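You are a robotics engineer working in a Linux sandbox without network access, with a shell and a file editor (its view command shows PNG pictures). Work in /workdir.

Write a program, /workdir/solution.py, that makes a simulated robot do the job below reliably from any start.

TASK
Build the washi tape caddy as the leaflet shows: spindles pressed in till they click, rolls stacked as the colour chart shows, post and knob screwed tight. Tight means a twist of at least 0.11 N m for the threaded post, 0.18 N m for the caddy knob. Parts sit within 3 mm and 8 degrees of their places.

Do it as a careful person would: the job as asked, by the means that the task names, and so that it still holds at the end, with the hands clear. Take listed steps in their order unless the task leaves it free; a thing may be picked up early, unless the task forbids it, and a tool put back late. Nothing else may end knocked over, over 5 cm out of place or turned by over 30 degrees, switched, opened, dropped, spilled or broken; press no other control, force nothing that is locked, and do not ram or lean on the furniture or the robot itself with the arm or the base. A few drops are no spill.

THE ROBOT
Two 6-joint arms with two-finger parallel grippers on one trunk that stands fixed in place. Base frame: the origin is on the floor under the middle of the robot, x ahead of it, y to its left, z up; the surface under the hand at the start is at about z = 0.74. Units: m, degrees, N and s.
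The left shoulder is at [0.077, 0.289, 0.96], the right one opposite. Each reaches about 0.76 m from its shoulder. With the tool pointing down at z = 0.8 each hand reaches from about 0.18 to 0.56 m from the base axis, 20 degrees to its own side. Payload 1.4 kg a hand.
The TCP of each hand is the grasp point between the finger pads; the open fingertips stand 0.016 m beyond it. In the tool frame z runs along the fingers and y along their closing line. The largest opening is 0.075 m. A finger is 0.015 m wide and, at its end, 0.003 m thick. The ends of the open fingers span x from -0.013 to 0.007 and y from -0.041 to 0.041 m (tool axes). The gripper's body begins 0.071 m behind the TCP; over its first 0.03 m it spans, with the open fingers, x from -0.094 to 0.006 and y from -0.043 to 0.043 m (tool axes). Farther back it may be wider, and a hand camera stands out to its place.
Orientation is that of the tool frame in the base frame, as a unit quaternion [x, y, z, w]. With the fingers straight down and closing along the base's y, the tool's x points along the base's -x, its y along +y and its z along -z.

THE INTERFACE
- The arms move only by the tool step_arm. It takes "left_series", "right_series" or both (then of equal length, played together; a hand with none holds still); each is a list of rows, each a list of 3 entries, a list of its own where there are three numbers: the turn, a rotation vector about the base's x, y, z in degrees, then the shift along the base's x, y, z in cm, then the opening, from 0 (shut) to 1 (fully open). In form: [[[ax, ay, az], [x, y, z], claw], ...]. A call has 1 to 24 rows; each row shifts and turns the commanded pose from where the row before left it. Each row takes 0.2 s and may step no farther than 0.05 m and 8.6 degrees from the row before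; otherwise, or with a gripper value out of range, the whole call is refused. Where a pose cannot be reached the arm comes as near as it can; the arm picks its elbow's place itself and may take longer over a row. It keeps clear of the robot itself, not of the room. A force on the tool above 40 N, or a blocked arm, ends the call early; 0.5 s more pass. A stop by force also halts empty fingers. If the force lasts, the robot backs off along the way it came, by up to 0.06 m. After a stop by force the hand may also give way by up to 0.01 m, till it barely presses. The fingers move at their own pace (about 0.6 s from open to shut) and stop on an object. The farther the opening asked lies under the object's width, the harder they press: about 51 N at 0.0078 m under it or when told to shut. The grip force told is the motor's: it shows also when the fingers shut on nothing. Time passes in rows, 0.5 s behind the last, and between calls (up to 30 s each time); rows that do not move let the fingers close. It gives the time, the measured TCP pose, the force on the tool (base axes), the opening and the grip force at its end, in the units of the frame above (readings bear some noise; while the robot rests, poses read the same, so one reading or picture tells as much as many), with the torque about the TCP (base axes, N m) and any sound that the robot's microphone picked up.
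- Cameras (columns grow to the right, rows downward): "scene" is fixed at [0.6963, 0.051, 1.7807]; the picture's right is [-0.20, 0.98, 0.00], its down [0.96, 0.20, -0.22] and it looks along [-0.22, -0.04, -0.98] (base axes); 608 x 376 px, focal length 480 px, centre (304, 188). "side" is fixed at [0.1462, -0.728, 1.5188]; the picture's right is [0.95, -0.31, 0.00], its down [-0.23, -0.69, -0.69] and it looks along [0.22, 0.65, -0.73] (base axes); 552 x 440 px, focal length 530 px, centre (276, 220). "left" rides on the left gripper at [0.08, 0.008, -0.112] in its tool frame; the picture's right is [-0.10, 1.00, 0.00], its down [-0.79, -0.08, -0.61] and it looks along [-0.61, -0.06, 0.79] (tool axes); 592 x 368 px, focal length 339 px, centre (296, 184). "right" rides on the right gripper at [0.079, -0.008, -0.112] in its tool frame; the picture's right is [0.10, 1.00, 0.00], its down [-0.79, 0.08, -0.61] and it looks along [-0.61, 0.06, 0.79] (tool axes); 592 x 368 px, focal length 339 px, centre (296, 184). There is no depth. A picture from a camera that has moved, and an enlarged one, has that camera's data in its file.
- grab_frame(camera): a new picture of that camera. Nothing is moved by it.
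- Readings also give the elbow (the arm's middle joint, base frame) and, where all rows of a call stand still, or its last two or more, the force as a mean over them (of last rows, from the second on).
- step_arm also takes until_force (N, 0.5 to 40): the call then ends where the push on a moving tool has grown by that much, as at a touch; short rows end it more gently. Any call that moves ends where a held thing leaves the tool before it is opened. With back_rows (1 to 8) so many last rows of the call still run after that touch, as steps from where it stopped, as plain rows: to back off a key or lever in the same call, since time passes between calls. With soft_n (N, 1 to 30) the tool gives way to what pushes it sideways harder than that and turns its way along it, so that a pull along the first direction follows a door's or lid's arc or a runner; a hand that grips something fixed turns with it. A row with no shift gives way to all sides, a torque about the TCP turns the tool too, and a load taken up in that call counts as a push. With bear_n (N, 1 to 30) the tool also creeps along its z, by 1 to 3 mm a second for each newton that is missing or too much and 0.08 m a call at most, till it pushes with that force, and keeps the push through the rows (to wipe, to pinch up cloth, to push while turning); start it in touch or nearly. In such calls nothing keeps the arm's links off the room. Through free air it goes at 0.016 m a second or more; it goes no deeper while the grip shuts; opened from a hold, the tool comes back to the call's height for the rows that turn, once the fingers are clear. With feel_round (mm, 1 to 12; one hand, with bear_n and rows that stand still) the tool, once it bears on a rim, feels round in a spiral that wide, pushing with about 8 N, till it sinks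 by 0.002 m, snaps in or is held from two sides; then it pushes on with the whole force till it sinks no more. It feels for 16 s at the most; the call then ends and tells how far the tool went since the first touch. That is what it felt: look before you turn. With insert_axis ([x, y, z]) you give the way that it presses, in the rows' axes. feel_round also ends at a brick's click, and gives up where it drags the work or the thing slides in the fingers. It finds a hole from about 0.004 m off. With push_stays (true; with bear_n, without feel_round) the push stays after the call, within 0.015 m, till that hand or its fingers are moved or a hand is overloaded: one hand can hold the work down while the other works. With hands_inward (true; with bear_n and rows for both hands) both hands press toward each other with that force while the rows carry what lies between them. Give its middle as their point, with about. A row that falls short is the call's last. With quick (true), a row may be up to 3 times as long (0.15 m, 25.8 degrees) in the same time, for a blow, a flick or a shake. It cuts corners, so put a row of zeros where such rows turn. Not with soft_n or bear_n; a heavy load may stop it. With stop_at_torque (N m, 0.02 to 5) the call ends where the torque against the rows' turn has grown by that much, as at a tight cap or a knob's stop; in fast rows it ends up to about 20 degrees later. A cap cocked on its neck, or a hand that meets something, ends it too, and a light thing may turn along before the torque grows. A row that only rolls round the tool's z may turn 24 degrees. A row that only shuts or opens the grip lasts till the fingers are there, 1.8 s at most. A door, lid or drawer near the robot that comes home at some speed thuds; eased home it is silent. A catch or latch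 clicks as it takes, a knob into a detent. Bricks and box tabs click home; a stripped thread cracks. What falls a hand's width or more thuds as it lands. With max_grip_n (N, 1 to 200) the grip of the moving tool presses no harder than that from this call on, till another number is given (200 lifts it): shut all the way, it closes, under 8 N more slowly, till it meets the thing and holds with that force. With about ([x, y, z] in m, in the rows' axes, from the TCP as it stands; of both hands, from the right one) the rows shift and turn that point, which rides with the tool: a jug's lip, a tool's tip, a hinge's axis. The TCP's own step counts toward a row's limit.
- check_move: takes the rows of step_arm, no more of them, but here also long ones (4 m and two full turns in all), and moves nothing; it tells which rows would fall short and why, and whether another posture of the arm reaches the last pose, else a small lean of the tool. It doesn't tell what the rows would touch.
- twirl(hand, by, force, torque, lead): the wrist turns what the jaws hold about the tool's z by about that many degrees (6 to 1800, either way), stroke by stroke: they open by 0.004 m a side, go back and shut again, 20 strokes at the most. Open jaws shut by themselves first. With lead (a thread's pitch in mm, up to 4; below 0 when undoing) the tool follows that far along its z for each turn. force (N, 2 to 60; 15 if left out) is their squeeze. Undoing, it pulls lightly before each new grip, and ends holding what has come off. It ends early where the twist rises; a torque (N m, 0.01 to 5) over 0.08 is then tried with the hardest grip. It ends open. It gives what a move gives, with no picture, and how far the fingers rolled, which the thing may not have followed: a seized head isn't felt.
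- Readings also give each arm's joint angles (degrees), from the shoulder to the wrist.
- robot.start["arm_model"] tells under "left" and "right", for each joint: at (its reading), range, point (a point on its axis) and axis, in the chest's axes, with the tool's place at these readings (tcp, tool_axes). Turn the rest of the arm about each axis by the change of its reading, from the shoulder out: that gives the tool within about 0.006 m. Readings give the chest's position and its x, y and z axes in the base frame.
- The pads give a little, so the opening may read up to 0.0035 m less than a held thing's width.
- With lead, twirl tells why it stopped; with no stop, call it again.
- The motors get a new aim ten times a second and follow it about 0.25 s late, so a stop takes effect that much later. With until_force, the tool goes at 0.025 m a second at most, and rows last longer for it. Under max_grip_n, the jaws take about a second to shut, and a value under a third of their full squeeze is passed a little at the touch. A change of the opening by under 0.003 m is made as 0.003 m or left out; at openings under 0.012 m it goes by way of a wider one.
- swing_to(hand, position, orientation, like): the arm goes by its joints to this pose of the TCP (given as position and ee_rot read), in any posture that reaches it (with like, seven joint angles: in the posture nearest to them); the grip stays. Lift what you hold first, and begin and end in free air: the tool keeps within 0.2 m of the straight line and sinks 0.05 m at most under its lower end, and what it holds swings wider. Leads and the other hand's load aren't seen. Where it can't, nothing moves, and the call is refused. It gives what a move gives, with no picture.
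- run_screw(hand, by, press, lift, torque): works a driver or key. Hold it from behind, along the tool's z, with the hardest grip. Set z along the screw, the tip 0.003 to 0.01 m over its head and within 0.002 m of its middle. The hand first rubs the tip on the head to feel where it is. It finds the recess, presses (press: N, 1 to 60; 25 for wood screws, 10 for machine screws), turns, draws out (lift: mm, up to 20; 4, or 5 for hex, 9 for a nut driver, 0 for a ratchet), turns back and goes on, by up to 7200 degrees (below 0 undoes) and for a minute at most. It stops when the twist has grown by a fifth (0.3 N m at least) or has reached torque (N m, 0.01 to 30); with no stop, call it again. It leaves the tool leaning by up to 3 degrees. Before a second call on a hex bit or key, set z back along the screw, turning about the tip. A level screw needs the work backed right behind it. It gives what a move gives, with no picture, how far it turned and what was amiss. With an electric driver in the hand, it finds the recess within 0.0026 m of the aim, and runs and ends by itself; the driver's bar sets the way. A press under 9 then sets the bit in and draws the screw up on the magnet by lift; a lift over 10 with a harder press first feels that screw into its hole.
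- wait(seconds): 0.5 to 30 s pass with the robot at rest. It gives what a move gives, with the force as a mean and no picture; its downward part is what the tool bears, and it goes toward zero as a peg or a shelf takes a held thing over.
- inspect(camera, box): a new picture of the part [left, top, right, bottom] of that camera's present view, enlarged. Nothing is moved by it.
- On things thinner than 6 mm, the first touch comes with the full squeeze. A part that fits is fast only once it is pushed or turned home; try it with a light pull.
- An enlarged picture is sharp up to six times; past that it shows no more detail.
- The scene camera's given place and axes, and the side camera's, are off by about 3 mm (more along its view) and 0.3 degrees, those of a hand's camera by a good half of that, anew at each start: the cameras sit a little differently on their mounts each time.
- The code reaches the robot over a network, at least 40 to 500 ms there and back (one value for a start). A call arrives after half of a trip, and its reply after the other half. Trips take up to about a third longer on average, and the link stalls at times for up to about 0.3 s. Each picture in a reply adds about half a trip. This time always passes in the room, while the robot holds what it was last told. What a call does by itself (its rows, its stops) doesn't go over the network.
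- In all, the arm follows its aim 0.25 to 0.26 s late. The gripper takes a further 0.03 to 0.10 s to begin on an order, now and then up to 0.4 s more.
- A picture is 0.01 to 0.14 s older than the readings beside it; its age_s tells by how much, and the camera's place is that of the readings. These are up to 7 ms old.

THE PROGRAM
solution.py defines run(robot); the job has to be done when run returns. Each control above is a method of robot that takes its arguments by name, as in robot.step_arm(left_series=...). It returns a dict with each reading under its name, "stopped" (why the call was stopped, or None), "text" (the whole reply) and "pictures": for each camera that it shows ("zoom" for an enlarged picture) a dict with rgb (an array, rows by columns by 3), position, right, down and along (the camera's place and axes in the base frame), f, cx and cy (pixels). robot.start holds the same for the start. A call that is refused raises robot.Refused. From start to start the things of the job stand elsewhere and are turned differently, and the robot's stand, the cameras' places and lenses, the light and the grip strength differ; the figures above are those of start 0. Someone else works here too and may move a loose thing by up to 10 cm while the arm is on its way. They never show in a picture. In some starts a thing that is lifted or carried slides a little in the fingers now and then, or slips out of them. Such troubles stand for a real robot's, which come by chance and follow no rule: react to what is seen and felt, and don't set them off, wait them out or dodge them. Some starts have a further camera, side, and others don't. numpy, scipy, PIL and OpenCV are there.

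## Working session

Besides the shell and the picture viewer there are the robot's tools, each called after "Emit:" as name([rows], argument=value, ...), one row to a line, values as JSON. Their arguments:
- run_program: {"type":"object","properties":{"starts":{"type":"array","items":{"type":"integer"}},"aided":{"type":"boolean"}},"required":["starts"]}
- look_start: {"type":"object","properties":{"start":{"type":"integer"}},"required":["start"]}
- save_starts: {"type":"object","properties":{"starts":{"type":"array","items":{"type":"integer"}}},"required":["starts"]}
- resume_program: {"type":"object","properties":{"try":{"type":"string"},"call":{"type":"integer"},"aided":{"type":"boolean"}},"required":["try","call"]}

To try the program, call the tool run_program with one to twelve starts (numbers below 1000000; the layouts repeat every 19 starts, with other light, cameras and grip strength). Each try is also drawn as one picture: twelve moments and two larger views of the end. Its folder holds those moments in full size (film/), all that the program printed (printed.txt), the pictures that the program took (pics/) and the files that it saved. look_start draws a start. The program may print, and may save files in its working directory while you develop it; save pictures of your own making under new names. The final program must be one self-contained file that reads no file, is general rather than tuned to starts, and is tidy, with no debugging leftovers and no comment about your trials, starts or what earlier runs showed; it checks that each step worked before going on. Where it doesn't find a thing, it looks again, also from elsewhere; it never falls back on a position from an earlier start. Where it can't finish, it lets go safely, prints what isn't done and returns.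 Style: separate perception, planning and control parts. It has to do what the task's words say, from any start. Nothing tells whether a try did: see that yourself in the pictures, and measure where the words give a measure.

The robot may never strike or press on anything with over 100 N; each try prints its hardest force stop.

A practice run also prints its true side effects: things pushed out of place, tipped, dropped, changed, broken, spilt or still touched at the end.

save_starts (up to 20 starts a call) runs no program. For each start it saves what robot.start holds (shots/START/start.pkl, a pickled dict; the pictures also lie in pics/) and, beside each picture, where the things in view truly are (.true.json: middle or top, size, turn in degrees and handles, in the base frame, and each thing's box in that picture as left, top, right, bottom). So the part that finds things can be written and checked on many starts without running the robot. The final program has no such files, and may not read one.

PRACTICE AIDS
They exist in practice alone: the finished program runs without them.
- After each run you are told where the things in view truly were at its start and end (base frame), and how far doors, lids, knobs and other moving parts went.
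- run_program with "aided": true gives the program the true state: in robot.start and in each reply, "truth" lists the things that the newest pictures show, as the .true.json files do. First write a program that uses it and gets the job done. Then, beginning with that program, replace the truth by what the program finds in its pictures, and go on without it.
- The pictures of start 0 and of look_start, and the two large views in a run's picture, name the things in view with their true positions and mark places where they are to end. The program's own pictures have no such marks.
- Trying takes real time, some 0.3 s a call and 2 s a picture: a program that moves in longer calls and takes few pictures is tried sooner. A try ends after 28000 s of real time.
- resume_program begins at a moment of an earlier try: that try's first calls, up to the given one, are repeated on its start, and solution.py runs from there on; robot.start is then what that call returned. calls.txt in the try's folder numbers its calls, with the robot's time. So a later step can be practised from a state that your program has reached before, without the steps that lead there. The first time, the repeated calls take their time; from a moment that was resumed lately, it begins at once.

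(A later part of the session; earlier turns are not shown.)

View /workdir/runs/018_start56/film.png

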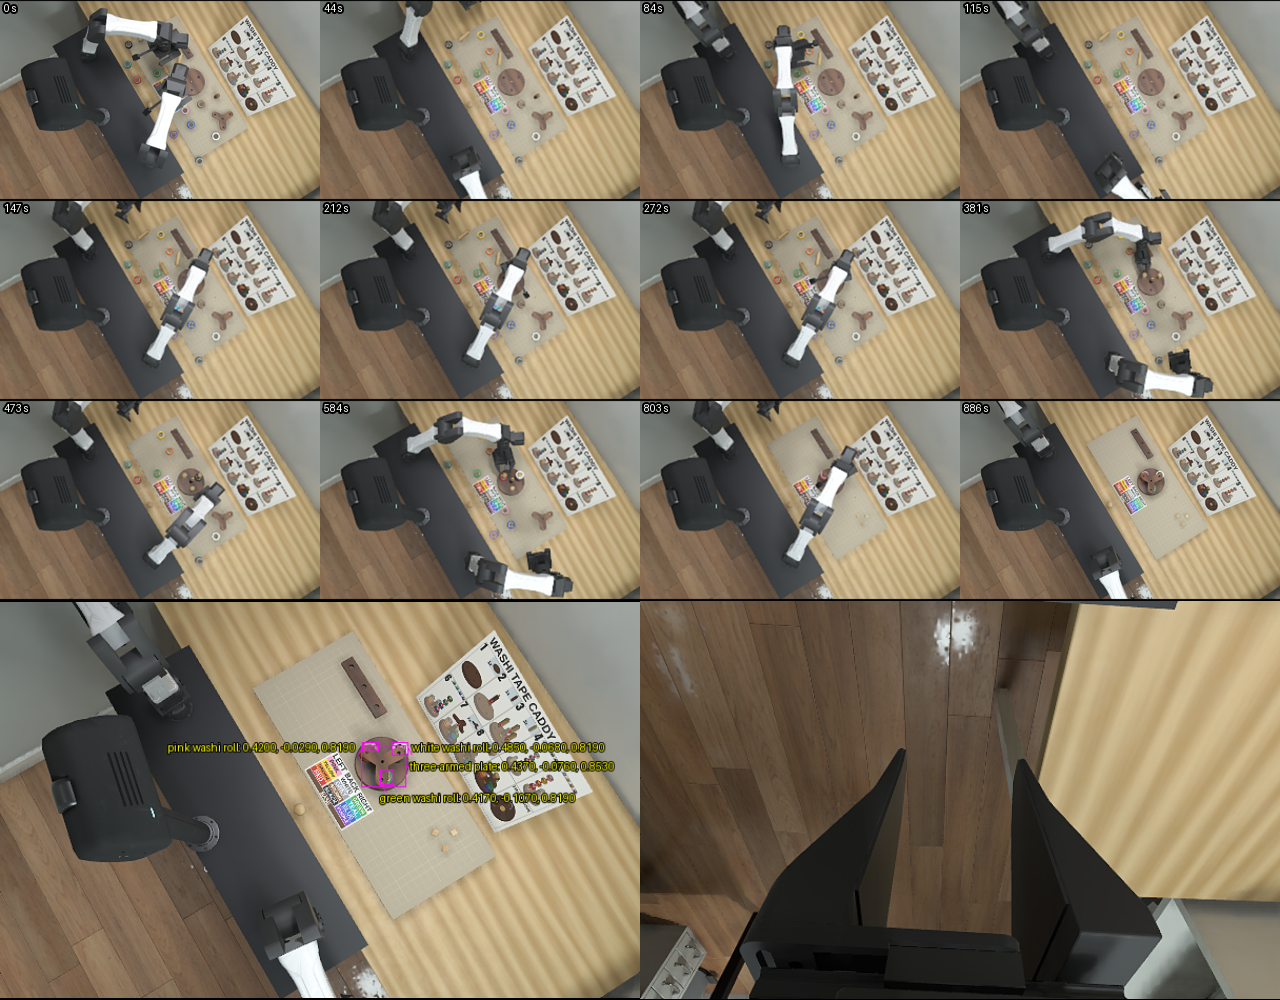

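```bash
cd /workdir && wc -l src/* && cat src/10_head* src/20_geometry* src/25_linkage*
```

```text
    25 src/10_head.py
   468 src/20_geometry.py
    87 src/25_linkage.py
   281 src/30_fit.py
   110 src/35_spot.py
   274 src/40_survey.py
   104 src/45_calibrate.py
   446 src/50_plan.py
   215 src/60_arm.py
   493 src/70_work.py
   150 src/80_job.py
    14 src/90_run.py
  2667 total
"""Builds the washi tape caddy: post, spindles, rolls, plate and knob.

The file has four parts. GEOMETRY holds the shapes of the parts and of the gripper.
PERCEPTION finds those shapes in pictures. PLANNING chooses grasps and ways.
CONTROL moves the arms, and checks each step of the leaflet before it goes on.
Poses are 4 x 4 matrices, lengths are in metres unless they are marked MM.
"""
import contextlib
import functools
import itertools

import cv2
import numpy as np
from scipy.optimize import least_squares, linear_sum_assignment
from scipy.spatial import ConvexHull
from scipy.spatial.transform import Rotation

cv2.setNumThreads(1)

MM = 0.001
DEG = np.pi / 180
X, Y, Z = np.eye(3)
HANDS = ("left", "right")


# ======================================================================================
# GEOMETRY
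# ======================================================================================

def unit(v):
    return v / np.maximum(np.linalg.norm(v, axis=-1, keepdims=True), 1e-12)


def length(v):
    return float(np.linalg.norm(v))


def turn(vector):
    """The rotation matrix of a rotation vector."""
    return cv2.Rodrigues(np.asarray(vector, float))[0]


def turn_vector(matrix):
    return Rotation.from_matrix(matrix).as_rotvec()


def turn_onto(a, b):
    """The smallest rotation that takes the direction a to the direction b."""
    axis = np.cross(a, b)
    if length(axis) < 1e-9:
        axis = np.cross(a, X if abs(a[0]) < 0.9 else Y)
    return turn(unit(axis) * angle_between(a, b))


def angle_between(a, b):
    return float(np.arctan2(length(np.cross(a, b)), a @ b))


def bearing(v):
    return float(np.arctan2(v[1], v[0]))


def heading(angle):
    return np.array([np.cos(angle), np.sin(angle), 0.0])


def wrap(angle, period=2 * np.pi):
    return (angle + period / 2) % period - period / 2


def frame(position=(0, 0, 0), rotation=None):
    pose = np.eye(4)
    pose[:3, 3] = position
    if rotation is not None:
        pose[:3, :3] = rotation
    return pose


def inverse(pose):
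    return np.linalg.inv(pose)


def apply(pose, points):
    return np.asarray(points) @ pose[:3, :3].T + pose[:3, 3]


def shifted(poses, shift):
    poses = poses.copy()
    poses[..., :3, 3] += shift
    return poses


def twist(step, pivot):
    """The motion that turns by step[:3] about the pivot and then shifts by step[3:]."""
    rotation = turn(step[:3])
    return frame(pivot - rotation @ pivot + step[3:], rotation)


def difference(goal, pose):
    """The step that takes a pose to the goal, about the pose's own origin."""
    return np.r_[turn_vector(goal[:3, :3] @ pose[:3, :3].T), goal[:3, 3] - pose[:3, 3]]


def stepped(pose, step):
    return twist(step, pose[:3, 3]) @ pose


def around(angles):
    return np.stack([np.cos(angles), np.sin(angles), np.zeros_like(angles)], -1)


def edge_rows(points, tangents, outward, polarity=0):
    """Edge points as rows: place, direction, outer side, and +1 if that side is the brighter."""
    rows = np.empty((len(points), 10))
    rows[:, 0:3], rows[:, 3:6], rows[:, 6:9], rows[:, 9] = points, tangents, outward, polarity
    return rows


def circle_rows(centre, radius, spacing, polarity=0, start=0.0, sweep=2 * np.pi):
    count = max(int(radius * sweep / spacing), int(16 * sweep / (2 * np.pi)))
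    radial = around(start + (np.arange(count) + 0.5) * sweep / count)
    return edge_rows(centre + radius * radial, np.cross(Z, radial), radial, polarity)


def line_rows(start, end, outward, spacing, polarity=0):
    count = max(int(length(end - start) / spacing), 1)
    share = (np.arange(count)[:, None] + 0.5) / count
    return edge_rows(start + share * (end - start), unit(end - start), outward, polarity)


class Shape:
    """A rigid part: the edges that a camera sees of it, and upright cylinders that fill it."""

    cylinders = np.zeros((0, 5))  # x, y, radius, bottom, top

    @property
    def middle(self):
        return Z * (self.cylinders[:, 3].min() + self.cylinders[:, 4].max()) / 2

    @property
    def extent(self):
        """The radius of a ball round the middle that holds the whole part."""
        x, y, radius, bottom, top = self.cylinders.T
        height = np.maximum(abs(bottom - self.middle[2]), abs(top - self.middle[2]))
        return float(np.hypot(np.hypot(x, y) + radius, height).max())

    @functools.cache
    def skin(self, spacing):
        """Points on the part's outside."""
        rings = []
        for x, y, radius, bottom, top in self.cylinders:
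            count = 4 * int(np.ceil(np.pi * radius / spacing / 2))
            ring = radius * around(np.arange(count) * 2 * np.pi / count)
            rings += [ring + [x, y, z] for z in np.linspace(bottom, top, 2 + int((top - bottom) / spacing))]
        return np.concatenate(rings)

    def hides(self, points, eye):
        """Which points lie behind this part for an eye; all in the part's frame."""
        x, y, radius, bottom, top = self.cylinders.T[:, :, None]
        slack = 0.4 * MM
        ray = eye - points
        px, py = points[:, 0] - x, points[:, 1] - y
        a = ray[:, 0] ** 2 + ray[:, 1] ** 2 + 1e-12
        b = px * ray[:, 0] + py * ray[:, 1]
        square = b * b - a * (px * px + py * py - (radius - slack) ** 2)
        root = np.sqrt(np.maximum(square, 0))
        rise = np.where(abs(ray[:, 2]) < 1e-9, 1e-9, ray[:, 2])
        low, high = (bottom + slack - points[:, 2]) / rise, (top - slack - points[:, 2]) / rise
        enter = np.maximum(np.maximum((-b - root) / a, np.minimum(low, high)), 0)
        leave = np.minimum(np.minimum((-b + root) / a, np.maximum(low, high)), 1)
        return ((square > 0) & (enter < leave)).any(0)

    def gap(self, points):
        """The distance of points from the part, below zero inside it."""
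        x, y, radius, bottom, top = self.cylinders.T[:, :, None]
        out = np.hypot(points[:, 0] - x, points[:, 1] - y) - radius
        over = np.maximum(bottom - points[:, 2], points[:, 2] - top)
        inside = np.minimum(np.maximum(out, over), 0)
        return (np.hypot(np.maximum(out, 0), np.maximum(over, 0)) + inside).min(0)


class Turned(Shape):
    """A part that is round about its z.

    The profile lists (radius, height, mark) in MM, from the bottom outwards and upwards.
    A corner marked "smooth" or "hollow" shows only against the background or not at all;
    a number marks a sharp one, and tells which side is brighter (0: either).
    """

    def __init__(self, name, profile, spacing, holes=()):
        self.name, self.spacing = name, spacing * MM
        self.corners = np.array([corner[:2] for corner in profile]) * MM
        self.marks = [corner[2] for corner in profile]
        slope = unit(np.diff(self.corners, axis=0))
        self.normals = np.c_[slope[:, 1], -slope[:, 0]]
        self.holes = [circle_rows(centre, radius, 1.2 * MM, 1) for centre, radius in holes]
        self.rings = [circle_rows(Z * height, radius, self.spacing * min(1, radius / (8 * MM)))
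                      if radius > 0 else None for radius, height in self.corners]
        cylinders = []
        for (r0, z0), (r1, z1) in zip(self.corners, self.corners[1:]):
            if z1 > z0:
                cuts = np.linspace(0, 1, 2 + int(abs(r1 - r0) / (2.5 * MM)))
                radii, heights = r0 + cuts * (r1 - r0), z0 + cuts * (z1 - z0)
                for radius, low, high in zip(np.minimum(radii[1:], radii[:-1]), heights, heights[1:]):
                    if cylinders and cylinders[-1][2] == radius:
                        cylinders[-1][4] = high
                    else:
                        cylinders.append([0, 0, radius, low, high])
        self.cylinders = np.array(cylinders)

    def edges(self, eye):
        rows = list(self.holes) if self.holes and eye[2] > 0 else []
        for k, (ring, mark) in enumerate(zip(self.rings, self.marks)):
            if ring is None or mark == "hollow":
                continue
            ring, sight = ring.copy(), eye - ring[:, :3]
            sides = [ring[:, 6:9] * normal[0] + Z * normal[1] for normal in self.normals[k - 1:k + 1]]
            below, above = ((side * sight).sum(1) > 0 for side in sides)
            if mark in (0, "smooth"):
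                ring[:, 6:9] = sides[0] + sides[1]
            else:
                ring[:, 9] = mark
            rows.append(ring[below != above if mark == "smooth" else below | above])
        distance, towards = np.hypot(eye[0], eye[1]), bearing(eye)
        for (r0, z0), (r1, z1) in zip(self.corners, self.corners[1:]):
            if z1 - z0 > 1.4 * MM:
                cosine = (r0 + (r1 - r0) / (z1 - z0) * (eye[2] - z0)) / max(distance, 1e-9)
                if abs(cosine) < 1:
                    for side in (-1, 1):
                        radial = heading(towards + side * np.arccos(cosine))
                        rows.append(line_rows(radial * r0 + Z * z0, radial * r1 + Z * z1, radial,
                                              min(self.spacing, 1.5 * MM)))
        return np.concatenate(rows)


class Star(Shape):
    """The three-armed plate; its origin is the middle of its lower face."""

    name, spacing = "plate", 2.5 * MM
    half_width, thickness = 16 * MM, 8 * MM

    def __init__(self):
        rim, self.holes, cylinders = [], [circle_rows(np.zeros(3), 3.85 * MM, 1.0 * MM, 1)], []
        for k in range(3):
            along, across = heading(k * 120 * DEG), heading((k * 120 + 90) * DEG)
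            tip = along * SOCKET_RADIUS
            rim.append(circle_rows(tip, self.half_width, 2.5 * MM, 0, (k * 120 - 90) * DEG, np.pi))
            for side in (across, -across):
                offset = side * self.half_width
                rim.append(line_rows(along * 11 * MM + offset, tip + offset, side, 2.5 * MM))
            self.holes.append(circle_rows(tip, 4.75 * MM, 1.2 * MM, 1))
            cylinders += [[*(tip * share)[:2], self.half_width, 0, self.thickness]
                          for share in (0.2, 0.46, 0.73, 1)]
        self.rim, self.holes = np.concatenate(rim), np.concatenate(self.holes)
        self.cylinders = np.array(cylinders)

    def edges(self, eye):
        near, far = (self.thickness, 0.0) if eye[2] > self.thickness / 2 else (0.0, self.thickness)
        face = np.concatenate([self.rim, self.holes])
        foot = self.rim[((eye - self.rim[:, :3]) * self.rim[:, 6:9]).sum(1) > 0]
        face[:, 2], foot[:, 2] = near, far
        return np.concatenate([face, foot])


class Slab(Shape):
    """A flat box, its size in MM; its origin is the middle of its upper face."""

    def __init__(self, name, size, spacing, marks=()):
        self.name, self.size, self.spacing, self.marks = name, np.array(size) * MM, spacing * MM, list(marks)
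        half = self.size * [0.5, 0.5, 0]
        self.rim = np.concatenate([line_rows(half * (out - along), half * (out + along), out, spacing * MM)
                                   for out, along in ((X, Y), (-X, Y), (Y, X), (-Y, X))])

    @property
    def middle(self):
        return -Z * self.size[2] / 2

    @property
    def extent(self):
        return length(self.size) / 2

    def skin(self, spacing):
        return np.concatenate([self.rim[:, :3], self.rim[:, :3] - Z * self.size[2]])

    def edges(self, eye):
        near = ((eye - self.rim[:, :3]) * self.rim[:, 6:9]).sum(1) > 0
        foot = self.rim[near & (self.size[2] > 0)]
        foot[:, 2] = -self.size[2]
        return np.concatenate([self.rim, foot, *self.marks])

    def hides(self, points, eye):
        ray = np.where(abs(eye - points) < 1e-9, 1e-9, eye - points)
        sides = [(self.middle + sign * (self.size / 2 - 0.4 * MM) - points) / ray for sign in (-1, 1)]
        enter, leave = np.minimum(*sides).max(1), np.maximum(*sides).min(1)
        return (np.maximum(enter, 0) < np.minimum(leave, 1)) & (self.size[2] > 0)

    def gap(self, points):
        out = abs(points - self.middle) - self.size / 2
        return np.linalg.norm(np.maximum(out, 0), axis=-1) + np.minimum(out.max(-1), 0)


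class Cluster(Shape):
    """A rough stand-in for something bulky, made of balls (x, y, z, radius)."""

    name = "arm"

    def __init__(self, balls):
        self.centres, self.radii = balls[:, None, :3], balls[:, 3:]

    @property
    def middle(self):
        return self.centres.mean(0)[0]

    @property
    def extent(self):
        return float((np.linalg.norm(self.centres - self.middle, axis=2) + self.radii).max())

    def hides(self, points, eye):
        sight = points - eye
        share = np.clip(((self.centres - eye) * sight).sum(2) / (sight ** 2).sum(1), 0, 1)
        return (np.linalg.norm(eye + share[..., None] * sight - self.centres, axis=2) < self.radii).any(0)

    def gap(self, points):
        return (np.linalg.norm(points - self.centres, axis=2) - self.radii).min(0)


TABLE_HEIGHT = 0.74
SOCKET_RADIUS = 45 * MM
SOCKETS = {"back": 0.0, "left": 120 * DEG, "right": -120 * DEG}
BASE_HEIGHT, MAT_HEIGHT = 17.5 * MM, 9 * MM
STUD_HEIGHT, POST_HEIGHT, PEG_LENGTH, ROLL_HEIGHT = 9.5 * MM, 66 * MM, 10 * MM, 15 * MM

BASE = Turned("base", [(0, -17.5, 0), (72, -17.5, 0), (72, -2, "smooth"), (70, 0, "smooth"),
                       (3, 0, "hollow"), (3, 8, "hollow"), (2, 9.5, "hollow"), (0, 9.5, 0)], 4,
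              holes=[(heading(angle) * SOCKET_RADIUS, 6.1 * MM) for angle in SOCKETS.values()])
POST = Turned("post", [(0, 0, 0), (10, 0, 0), (10, 11, 0), (10, 66, 0), (2.9, 66, "hollow"),
                       (2.9, 80.5, "hollow"), (2, 82, "smooth"), (0, 82, 0)], 1.5)
SPINDLE = Turned("spindle", [(0, -10, 0), (4.9, -10, "smooth"), (5.9, -9, "smooth"), (5.9, 0, "hollow"),
                             (11.5, 0, 0), (11.5, 63, "smooth"), (9.5, 66, "smooth"), (4, 66, "hollow"),
                             (4, 72, "smooth"), (2.8, 74, "smooth"), (0, 74, 0)], 1.5)
ROLL = Turned("roll", [(0, 0, 0), (20, 0, 0), (20, 15, 0), (13.25, 15, 1), (0, 15, 0)], 2)
KNOB = Turned("knob", [(0, 0, 0), (9, 0, 0), (9, 11, 0), (16, 17.5, "smooth"), (16, 29, "smooth"),
                       (14.5, 32, "smooth"), (8, 35, "smooth"), (0, 35.5, 0)], 1.5)
PLATE = Star()
POST_PIN = Turned("post's pin", [(0, 0, 0), (3, 0, 0), (3, 9, 0), (0, 9, 0)], 2)
PLATE_RISER = Turned("plate's riser", [(0, -8, 0), (15, -8, 0), (15, 0, 0), (0, 0, 0)], 2)
MAT = Slab("mat", (320, 720, 9), 10)
RACK_HOLES = np.outer([-65, 0, 65], Y) * MM
RACK = Slab("rack", (36, 180, 12), 4, [circle_rows(hole, 6.5 * MM, 2 * MM, 1) for hole in RACK_HOLES])
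CHART_COLUMNS = {"back": 0.0, "left": 62 * MM, "right": -62 * MM}
CHART_ROWS = np.array([-28.2, -11.6, 5.0, 21.6]) * MM
CHART = Slab("chart", (100, 190, 0), 4,
             [line_rows(Y * (y + side * 29 * MM) - X * 35 * MM, Y * (y + side * 29 * MM) + X * 12 * MM,
                        Y * side, 4 * MM, 1) for y in CHART_COLUMNS.values() for side in (-1, 1)]
             + [line_rows(np.array([-37.6, y, 0]) * MM, np.array([-37.6, y + 68, 0]) * MM, X, 4 * MM, 1)
                for y in (-90, 22)])
LEAFLET = Slab("leaflet", (330, 480, 6), 10)
BENCH = Slab("robot's bench", (240, 870, 54), 10)


class Part:
    """One thing on the table: a shape at a pose."""

    def __init__(self, shape, pose, colour=None):
        self.shape, self.pose, self.colour = shape, pose, colour

    @property
    def name(self):
        return f"{self.colour} {self.shape.name}" if self.colour else self.shape.name

    @property
    def middle(self):
        return apply(self.pose, self.shape.middle)

    @property
    def axis(self):
        return self.pose[:3, 2]

    @property
    def lying(self):
        return abs(self.axis[2]) < 0.5

    @property
    def lookalikes(self):
        """The other ways in which the part may lie and look much the same: end for end."""
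        return [self.at(self.pose @ frame(Z * POST_HEIGHT, turn(X * np.pi)))] * (self.shape in (SPINDLE, POST))

    @property
    def face(self):
        """Points where the part shows its own colour."""
        if self.shape is ROLL:
            ring = 17.3 * MM * around(np.arange(24) * 15 * DEG)
            return apply(self.pose, ring + Z * (ROLL_HEIGHT if self.axis[2] > 0 else 0))
        return apply(self.pose, self.shape.skin(6 * MM) * 0.7 + self.shape.middle * 0.3)

    def at(self, pose):
        return Part(self.shape, pose, self.colour)

    def hides(self, points, eye):
        sight = unit(points - eye)
        near = np.linalg.norm(np.cross(self.middle - eye, sight), axis=1) < self.shape.extent
        hidden = np.zeros(len(points), bool)
        if near.any():
            local = inverse(self.pose)
            hidden[near] = self.shape.hides(apply(local, points[near]), apply(local, eye))
        return hidden

    def gap(self, points):
        return self.shape.gap(apply(inverse(self.pose), points))


def bounds(parts, margin):
    """The corners of a box round some parts."""
    skin = np.concatenate([apply(part.pose, part.shape.skin(12 * MM)) for part in parts])
    return np.array(list(itertools.product(*zip(skin.min(0) - margin, skin.max(0) + margin))))


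ROBOT_BENCH = Part(BENCH, frame([0.05, 0, 0.87]))


class Gripper:
    """The gripper at a pose and an opening, as far as it blocks a view or may touch things."""

    # Cuts through a finger in MM: tool z, rear x, front x, thickness.
    CUTS = np.array([(16, -7, 5.5, 2.7), (0, -20, 6, 5.3), (-12, -31, 6, 7.5), (-37, -60, 6, 18),
                     (-55, -94, 6, 25.5), (-71, -94, 6, 25.5)]) * MM
    FULL_OPENING = 75 * MM
    BULK = np.array([(x, y, -82, 13) for x in np.linspace(-84, -4, 5) for y in (-33, -11, 11, 33)]
                    + [(-44, 0, -115, 42), (-44, 0, -170, 52)]
                    + [(15, 0, -115, 12), (35, 0, -115, 12), (55, 0, -115, 12), (83, -6, -116, 22), (83, 6, -116, 22)]) * MM

    def __init__(self, pose, opening):
        self.pose, self.opening = pose, opening

    @staticmethod
    def hull(cuts):
        corners = [(x, y, z) for z, rear, front, thickness in cuts
                   for x in (rear, front) for y in (0, thickness)]
        return np.unique(ConvexHull(corners).equations.round(9), axis=0)

    @classmethod
    @functools.lru_cache(64)
    def balls(cls, opening):
        """Balls (x, y, z, radius) in the tool's frame that outline the whole hand."""
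        balls = []
        for z in np.array([16, 10, 2, -6, -15, -26, -38, -55]) * MM:
            rear, front, thickness = (np.interp(-z, -cls.CUTS[:, 0], cls.CUTS[:, k]) for k in (1, 2, 3))
            for x in np.linspace(rear, front, 3 if z > -20 * MM else 5):
                for side, depth in itertools.product((-1, 1), (0, thickness)):
                    balls.append((x, side * (opening / 2 + depth), z, max(-z, 0) / 40))
        return np.r_[balls, cls.BULK]

    def hides(self, points, eye):
        local = inverse(self.pose)
        points, eye = apply(local, points), apply(local, eye)
        if length(eye) < 0.16:
            share = (-0.058 - eye[2]) / np.maximum(points[:, 2] - eye[2], 1e-9)
            hidden = eye[0] + share * (points[:, 0] - eye[0]) < 0.008
        else:
            hidden = Cluster(self.BULK + [0, 0, 0, 8 * MM]).hides(points, eye)
        for side, planes in itertools.product((-1, 1), FINGER_HULLS):
            start, end = (p * [1, side, 1] - Y * self.opening / 2 for p in (eye, points))
            margin = np.where(planes[:, 1] < -0.99, 0.6 * MM, 1.5 * MM)
            height = planes[:, :3] @ start + planes[:, 3] - margin
            slope = (end - start) @ planes[:, :3].T
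            cross = -height / np.where(abs(slope) < 1e-12, 1e-12, slope)
            enter = np.where(slope < 0, cross, 0).max(1)
            hidden |= enter < np.minimum(np.where(slope >= 0, cross, 1).min(1), 1)
        return hidden


FINGER_HULLS = [Gripper.hull(Gripper.CUTS[:3]), Gripper.hull(Gripper.CUTS[2:])]


class Fingers(Shape):
    """The outline of the open fingers, as the hand's own camera sees it."""

    name = "fingers"
    middle, extent = np.zeros(3), 0.0

    def __init__(self, opening):
        self.rows = []
        for side in (-1, 1):
            inner, tip, bend, root = (np.array([x * MM, side * (opening / 2 + y * MM), z * MM]) for x, y, z in
                                      ((5.5, 0, 15.8), (5.5, 2.7, 15.8), (5.7, 7.4, -11.1), (5.9, 25.3, -54.1)))
            for start, end, outward, spacing in ((inner, tip, Z, 0.2), (tip, bend, Y * side, 1.5), (bend, root, Y * side, 2.5)):
                self.rows.append(line_rows(start + 0.12 * (end - start), end - 0.12 * (end - start),
                                           outward, spacing * MM, 1))

    def edges(self, eye):
        return np.concatenate(self.rows)


def tool_turn(yaw, lean):
    """The tool's rotation with its fingers leaning from straight down towards the bearing yaw."""
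    return turn(Z * yaw) @ turn(Y * (np.pi - lean))


class Linkage:
    """One arm. Its joints are yaw, shoulder, elbow, wrist pitch, wrist side and roll."""

    SHOULDER_OUT, UPPER_ARM, FOREARM, WRIST, HAND, SIDESTEP = 0.02, 0.264, 0.2522, 0.074, 0.166, 0.044
    CRANK = 13.75 * DEG
    LOWEST = np.array([-140, -60, 36, -88, -88, -118]) * DEG
    HIGHEST = np.array([140, 115, 175, 88, 88, 118]) * DEG
    STIFFNESS = np.array([350, 340, 250, 17, 11, 10])  # N m per radian
    CAMERA, CAMERA_ROOM = np.array([0.08, 0, -0.112, 1]), 0.09

    def __init__(self, origin):
        self.origin = np.asarray(origin, float)

    def joints(self, poses):
        """The joint angles for tool poses; the arm is stretched out straight where it is too short."""
        x, z = poses[..., :3, 0], poses[..., :3, 2]
        wrist = poses[..., :3, 3] - self.HAND * z - self.SIDESTEP * x - self.origin
        yaw = np.arctan2(wrist[..., 1], wrist[..., 0])
        outward = around(yaw)
        side = np.arcsin(np.clip((z * np.cross(Z, outward)).sum(-1), -1, 1))
        pitch = np.arctan2((z * outward).sum(-1), z[..., 2]) % (2 * np.pi)
        out = (wrist * outward).sum(-1) - self.SHOULDER_OUT - self.WRIST * np.sin(pitch)
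        up = wrist[..., 2] - self.WRIST * np.cos(pitch)
        a, b = self.UPPER_ARM, self.FOREARM
        cosine = (out ** 2 + up ** 2 - a * a - b * b) / (2 * a * b)
        bend = np.arccos(np.clip(cosine, -1, 1))
        shoulder = np.arctan2(out, up) - np.arctan2(b * np.sin(bend), a + b * np.cos(bend))
        elbow = bend + self.CRANK
        unrolled = np.cos(pitch)[..., None] * outward - np.sin(pitch)[..., None] * Z
        roll = np.arctan2((x * np.cross(z, unrolled)).sum(-1), (x * unrolled).sum(-1))
        return np.stack([yaw, shoulder, elbow, pitch - shoulder - elbow, side, roll], -1)

    def bones(self, joints):
        """The places of the shoulder, the elbow and the two wrist joints."""
        yaw, shoulder, elbow, pitch = np.moveaxis(joints, -1, 0)[:4]
        outward = around(yaw)
        points = [self.origin + self.SHOULDER_OUT * outward]
        for size, slope in ((self.UPPER_ARM, shoulder), (self.FOREARM, shoulder + elbow - self.CRANK),
                            (self.WRIST, shoulder + elbow + pitch)):
            points.append(points[-1] + size * (np.sin(slope)[..., None] * outward + np.cos(slope)[..., None] * Z))
        return np.stack(points, -2)

    def balls(self, joints):
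        """Balls that outline the links."""
        bones = self.bones(joints)
        points = [bones[..., k, :] + share * (bones[..., k + 1, :] - bones[..., k, :])
                  for k, count in enumerate((6, 6, 2)) for share in np.arange(1, count + 1) / count]
        points = np.stack(points, -2)
        return np.concatenate([points, np.full(points.shape[:-1] + (1,), 0.048)], -1)

    def tool(self, joints):
        """The tool poses at joint angles."""
        outward = around(joints[..., 0])
        pitch, side, roll = joints[..., 1:4].sum(-1, keepdims=True), joints[..., 4:5], joints[..., 5:6]
        z = np.cos(side) * (np.sin(pitch) * outward + np.cos(pitch) * Z) + np.sin(side) * np.cross(Z, outward)
        unrolled = np.cos(pitch) * outward - np.sin(pitch) * Z
        x = np.cos(roll) * unrolled + np.sin(roll) * np.cross(z, unrolled)
        poses = np.zeros(joints.shape[:-1] + (4, 4))
        position = self.bones(joints)[..., 3, :] + self.HAND * z + self.SIDESTEP * x
        poses[..., :3, :] = np.stack([x, np.cross(z, x), z, position], -1)
        poses[..., 3, 3] = 1
        return poses

    def wind_up(self, joints, push):
        """How far past these angles the soft joints have to aim for the pads to press down with push (N)."""
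        nudges = 1e-4 * np.eye(7, 6, -1)
        heights = self.tool(joints[..., None, :] + nudges)[..., 2, :] @ [0, 0, 9 * MM, 1]
        return push * (heights[..., :1] - heights[..., 1:]) / 1e-4 / self.STIFFNESS

    def camera_gap(self, joints):
        """How much nearer to the upper arm the hand's camera may come."""
        shoulder, elbow = np.moveaxis(self.bones(joints), -2, 0)[:2]
        camera, upper = self.tool(joints)[..., :3, :] @ self.CAMERA - shoulder, unit(elbow - shoulder)
        along = np.clip((camera * upper).sum(-1, keepdims=True), 0, self.UPPER_ARM)
        return np.linalg.norm(camera - along * upper, axis=-1) - self.CAMERA_ROOM

    def slack(self, joints):
        """The angle that is left to the nearest limit; below zero past it or out of reach."""
        limits = np.minimum(joints - self.LOWEST, self.HIGHEST - joints).min(-1)
        return np.minimum(limits, self.camera_gap(joints) / 0.15)
```

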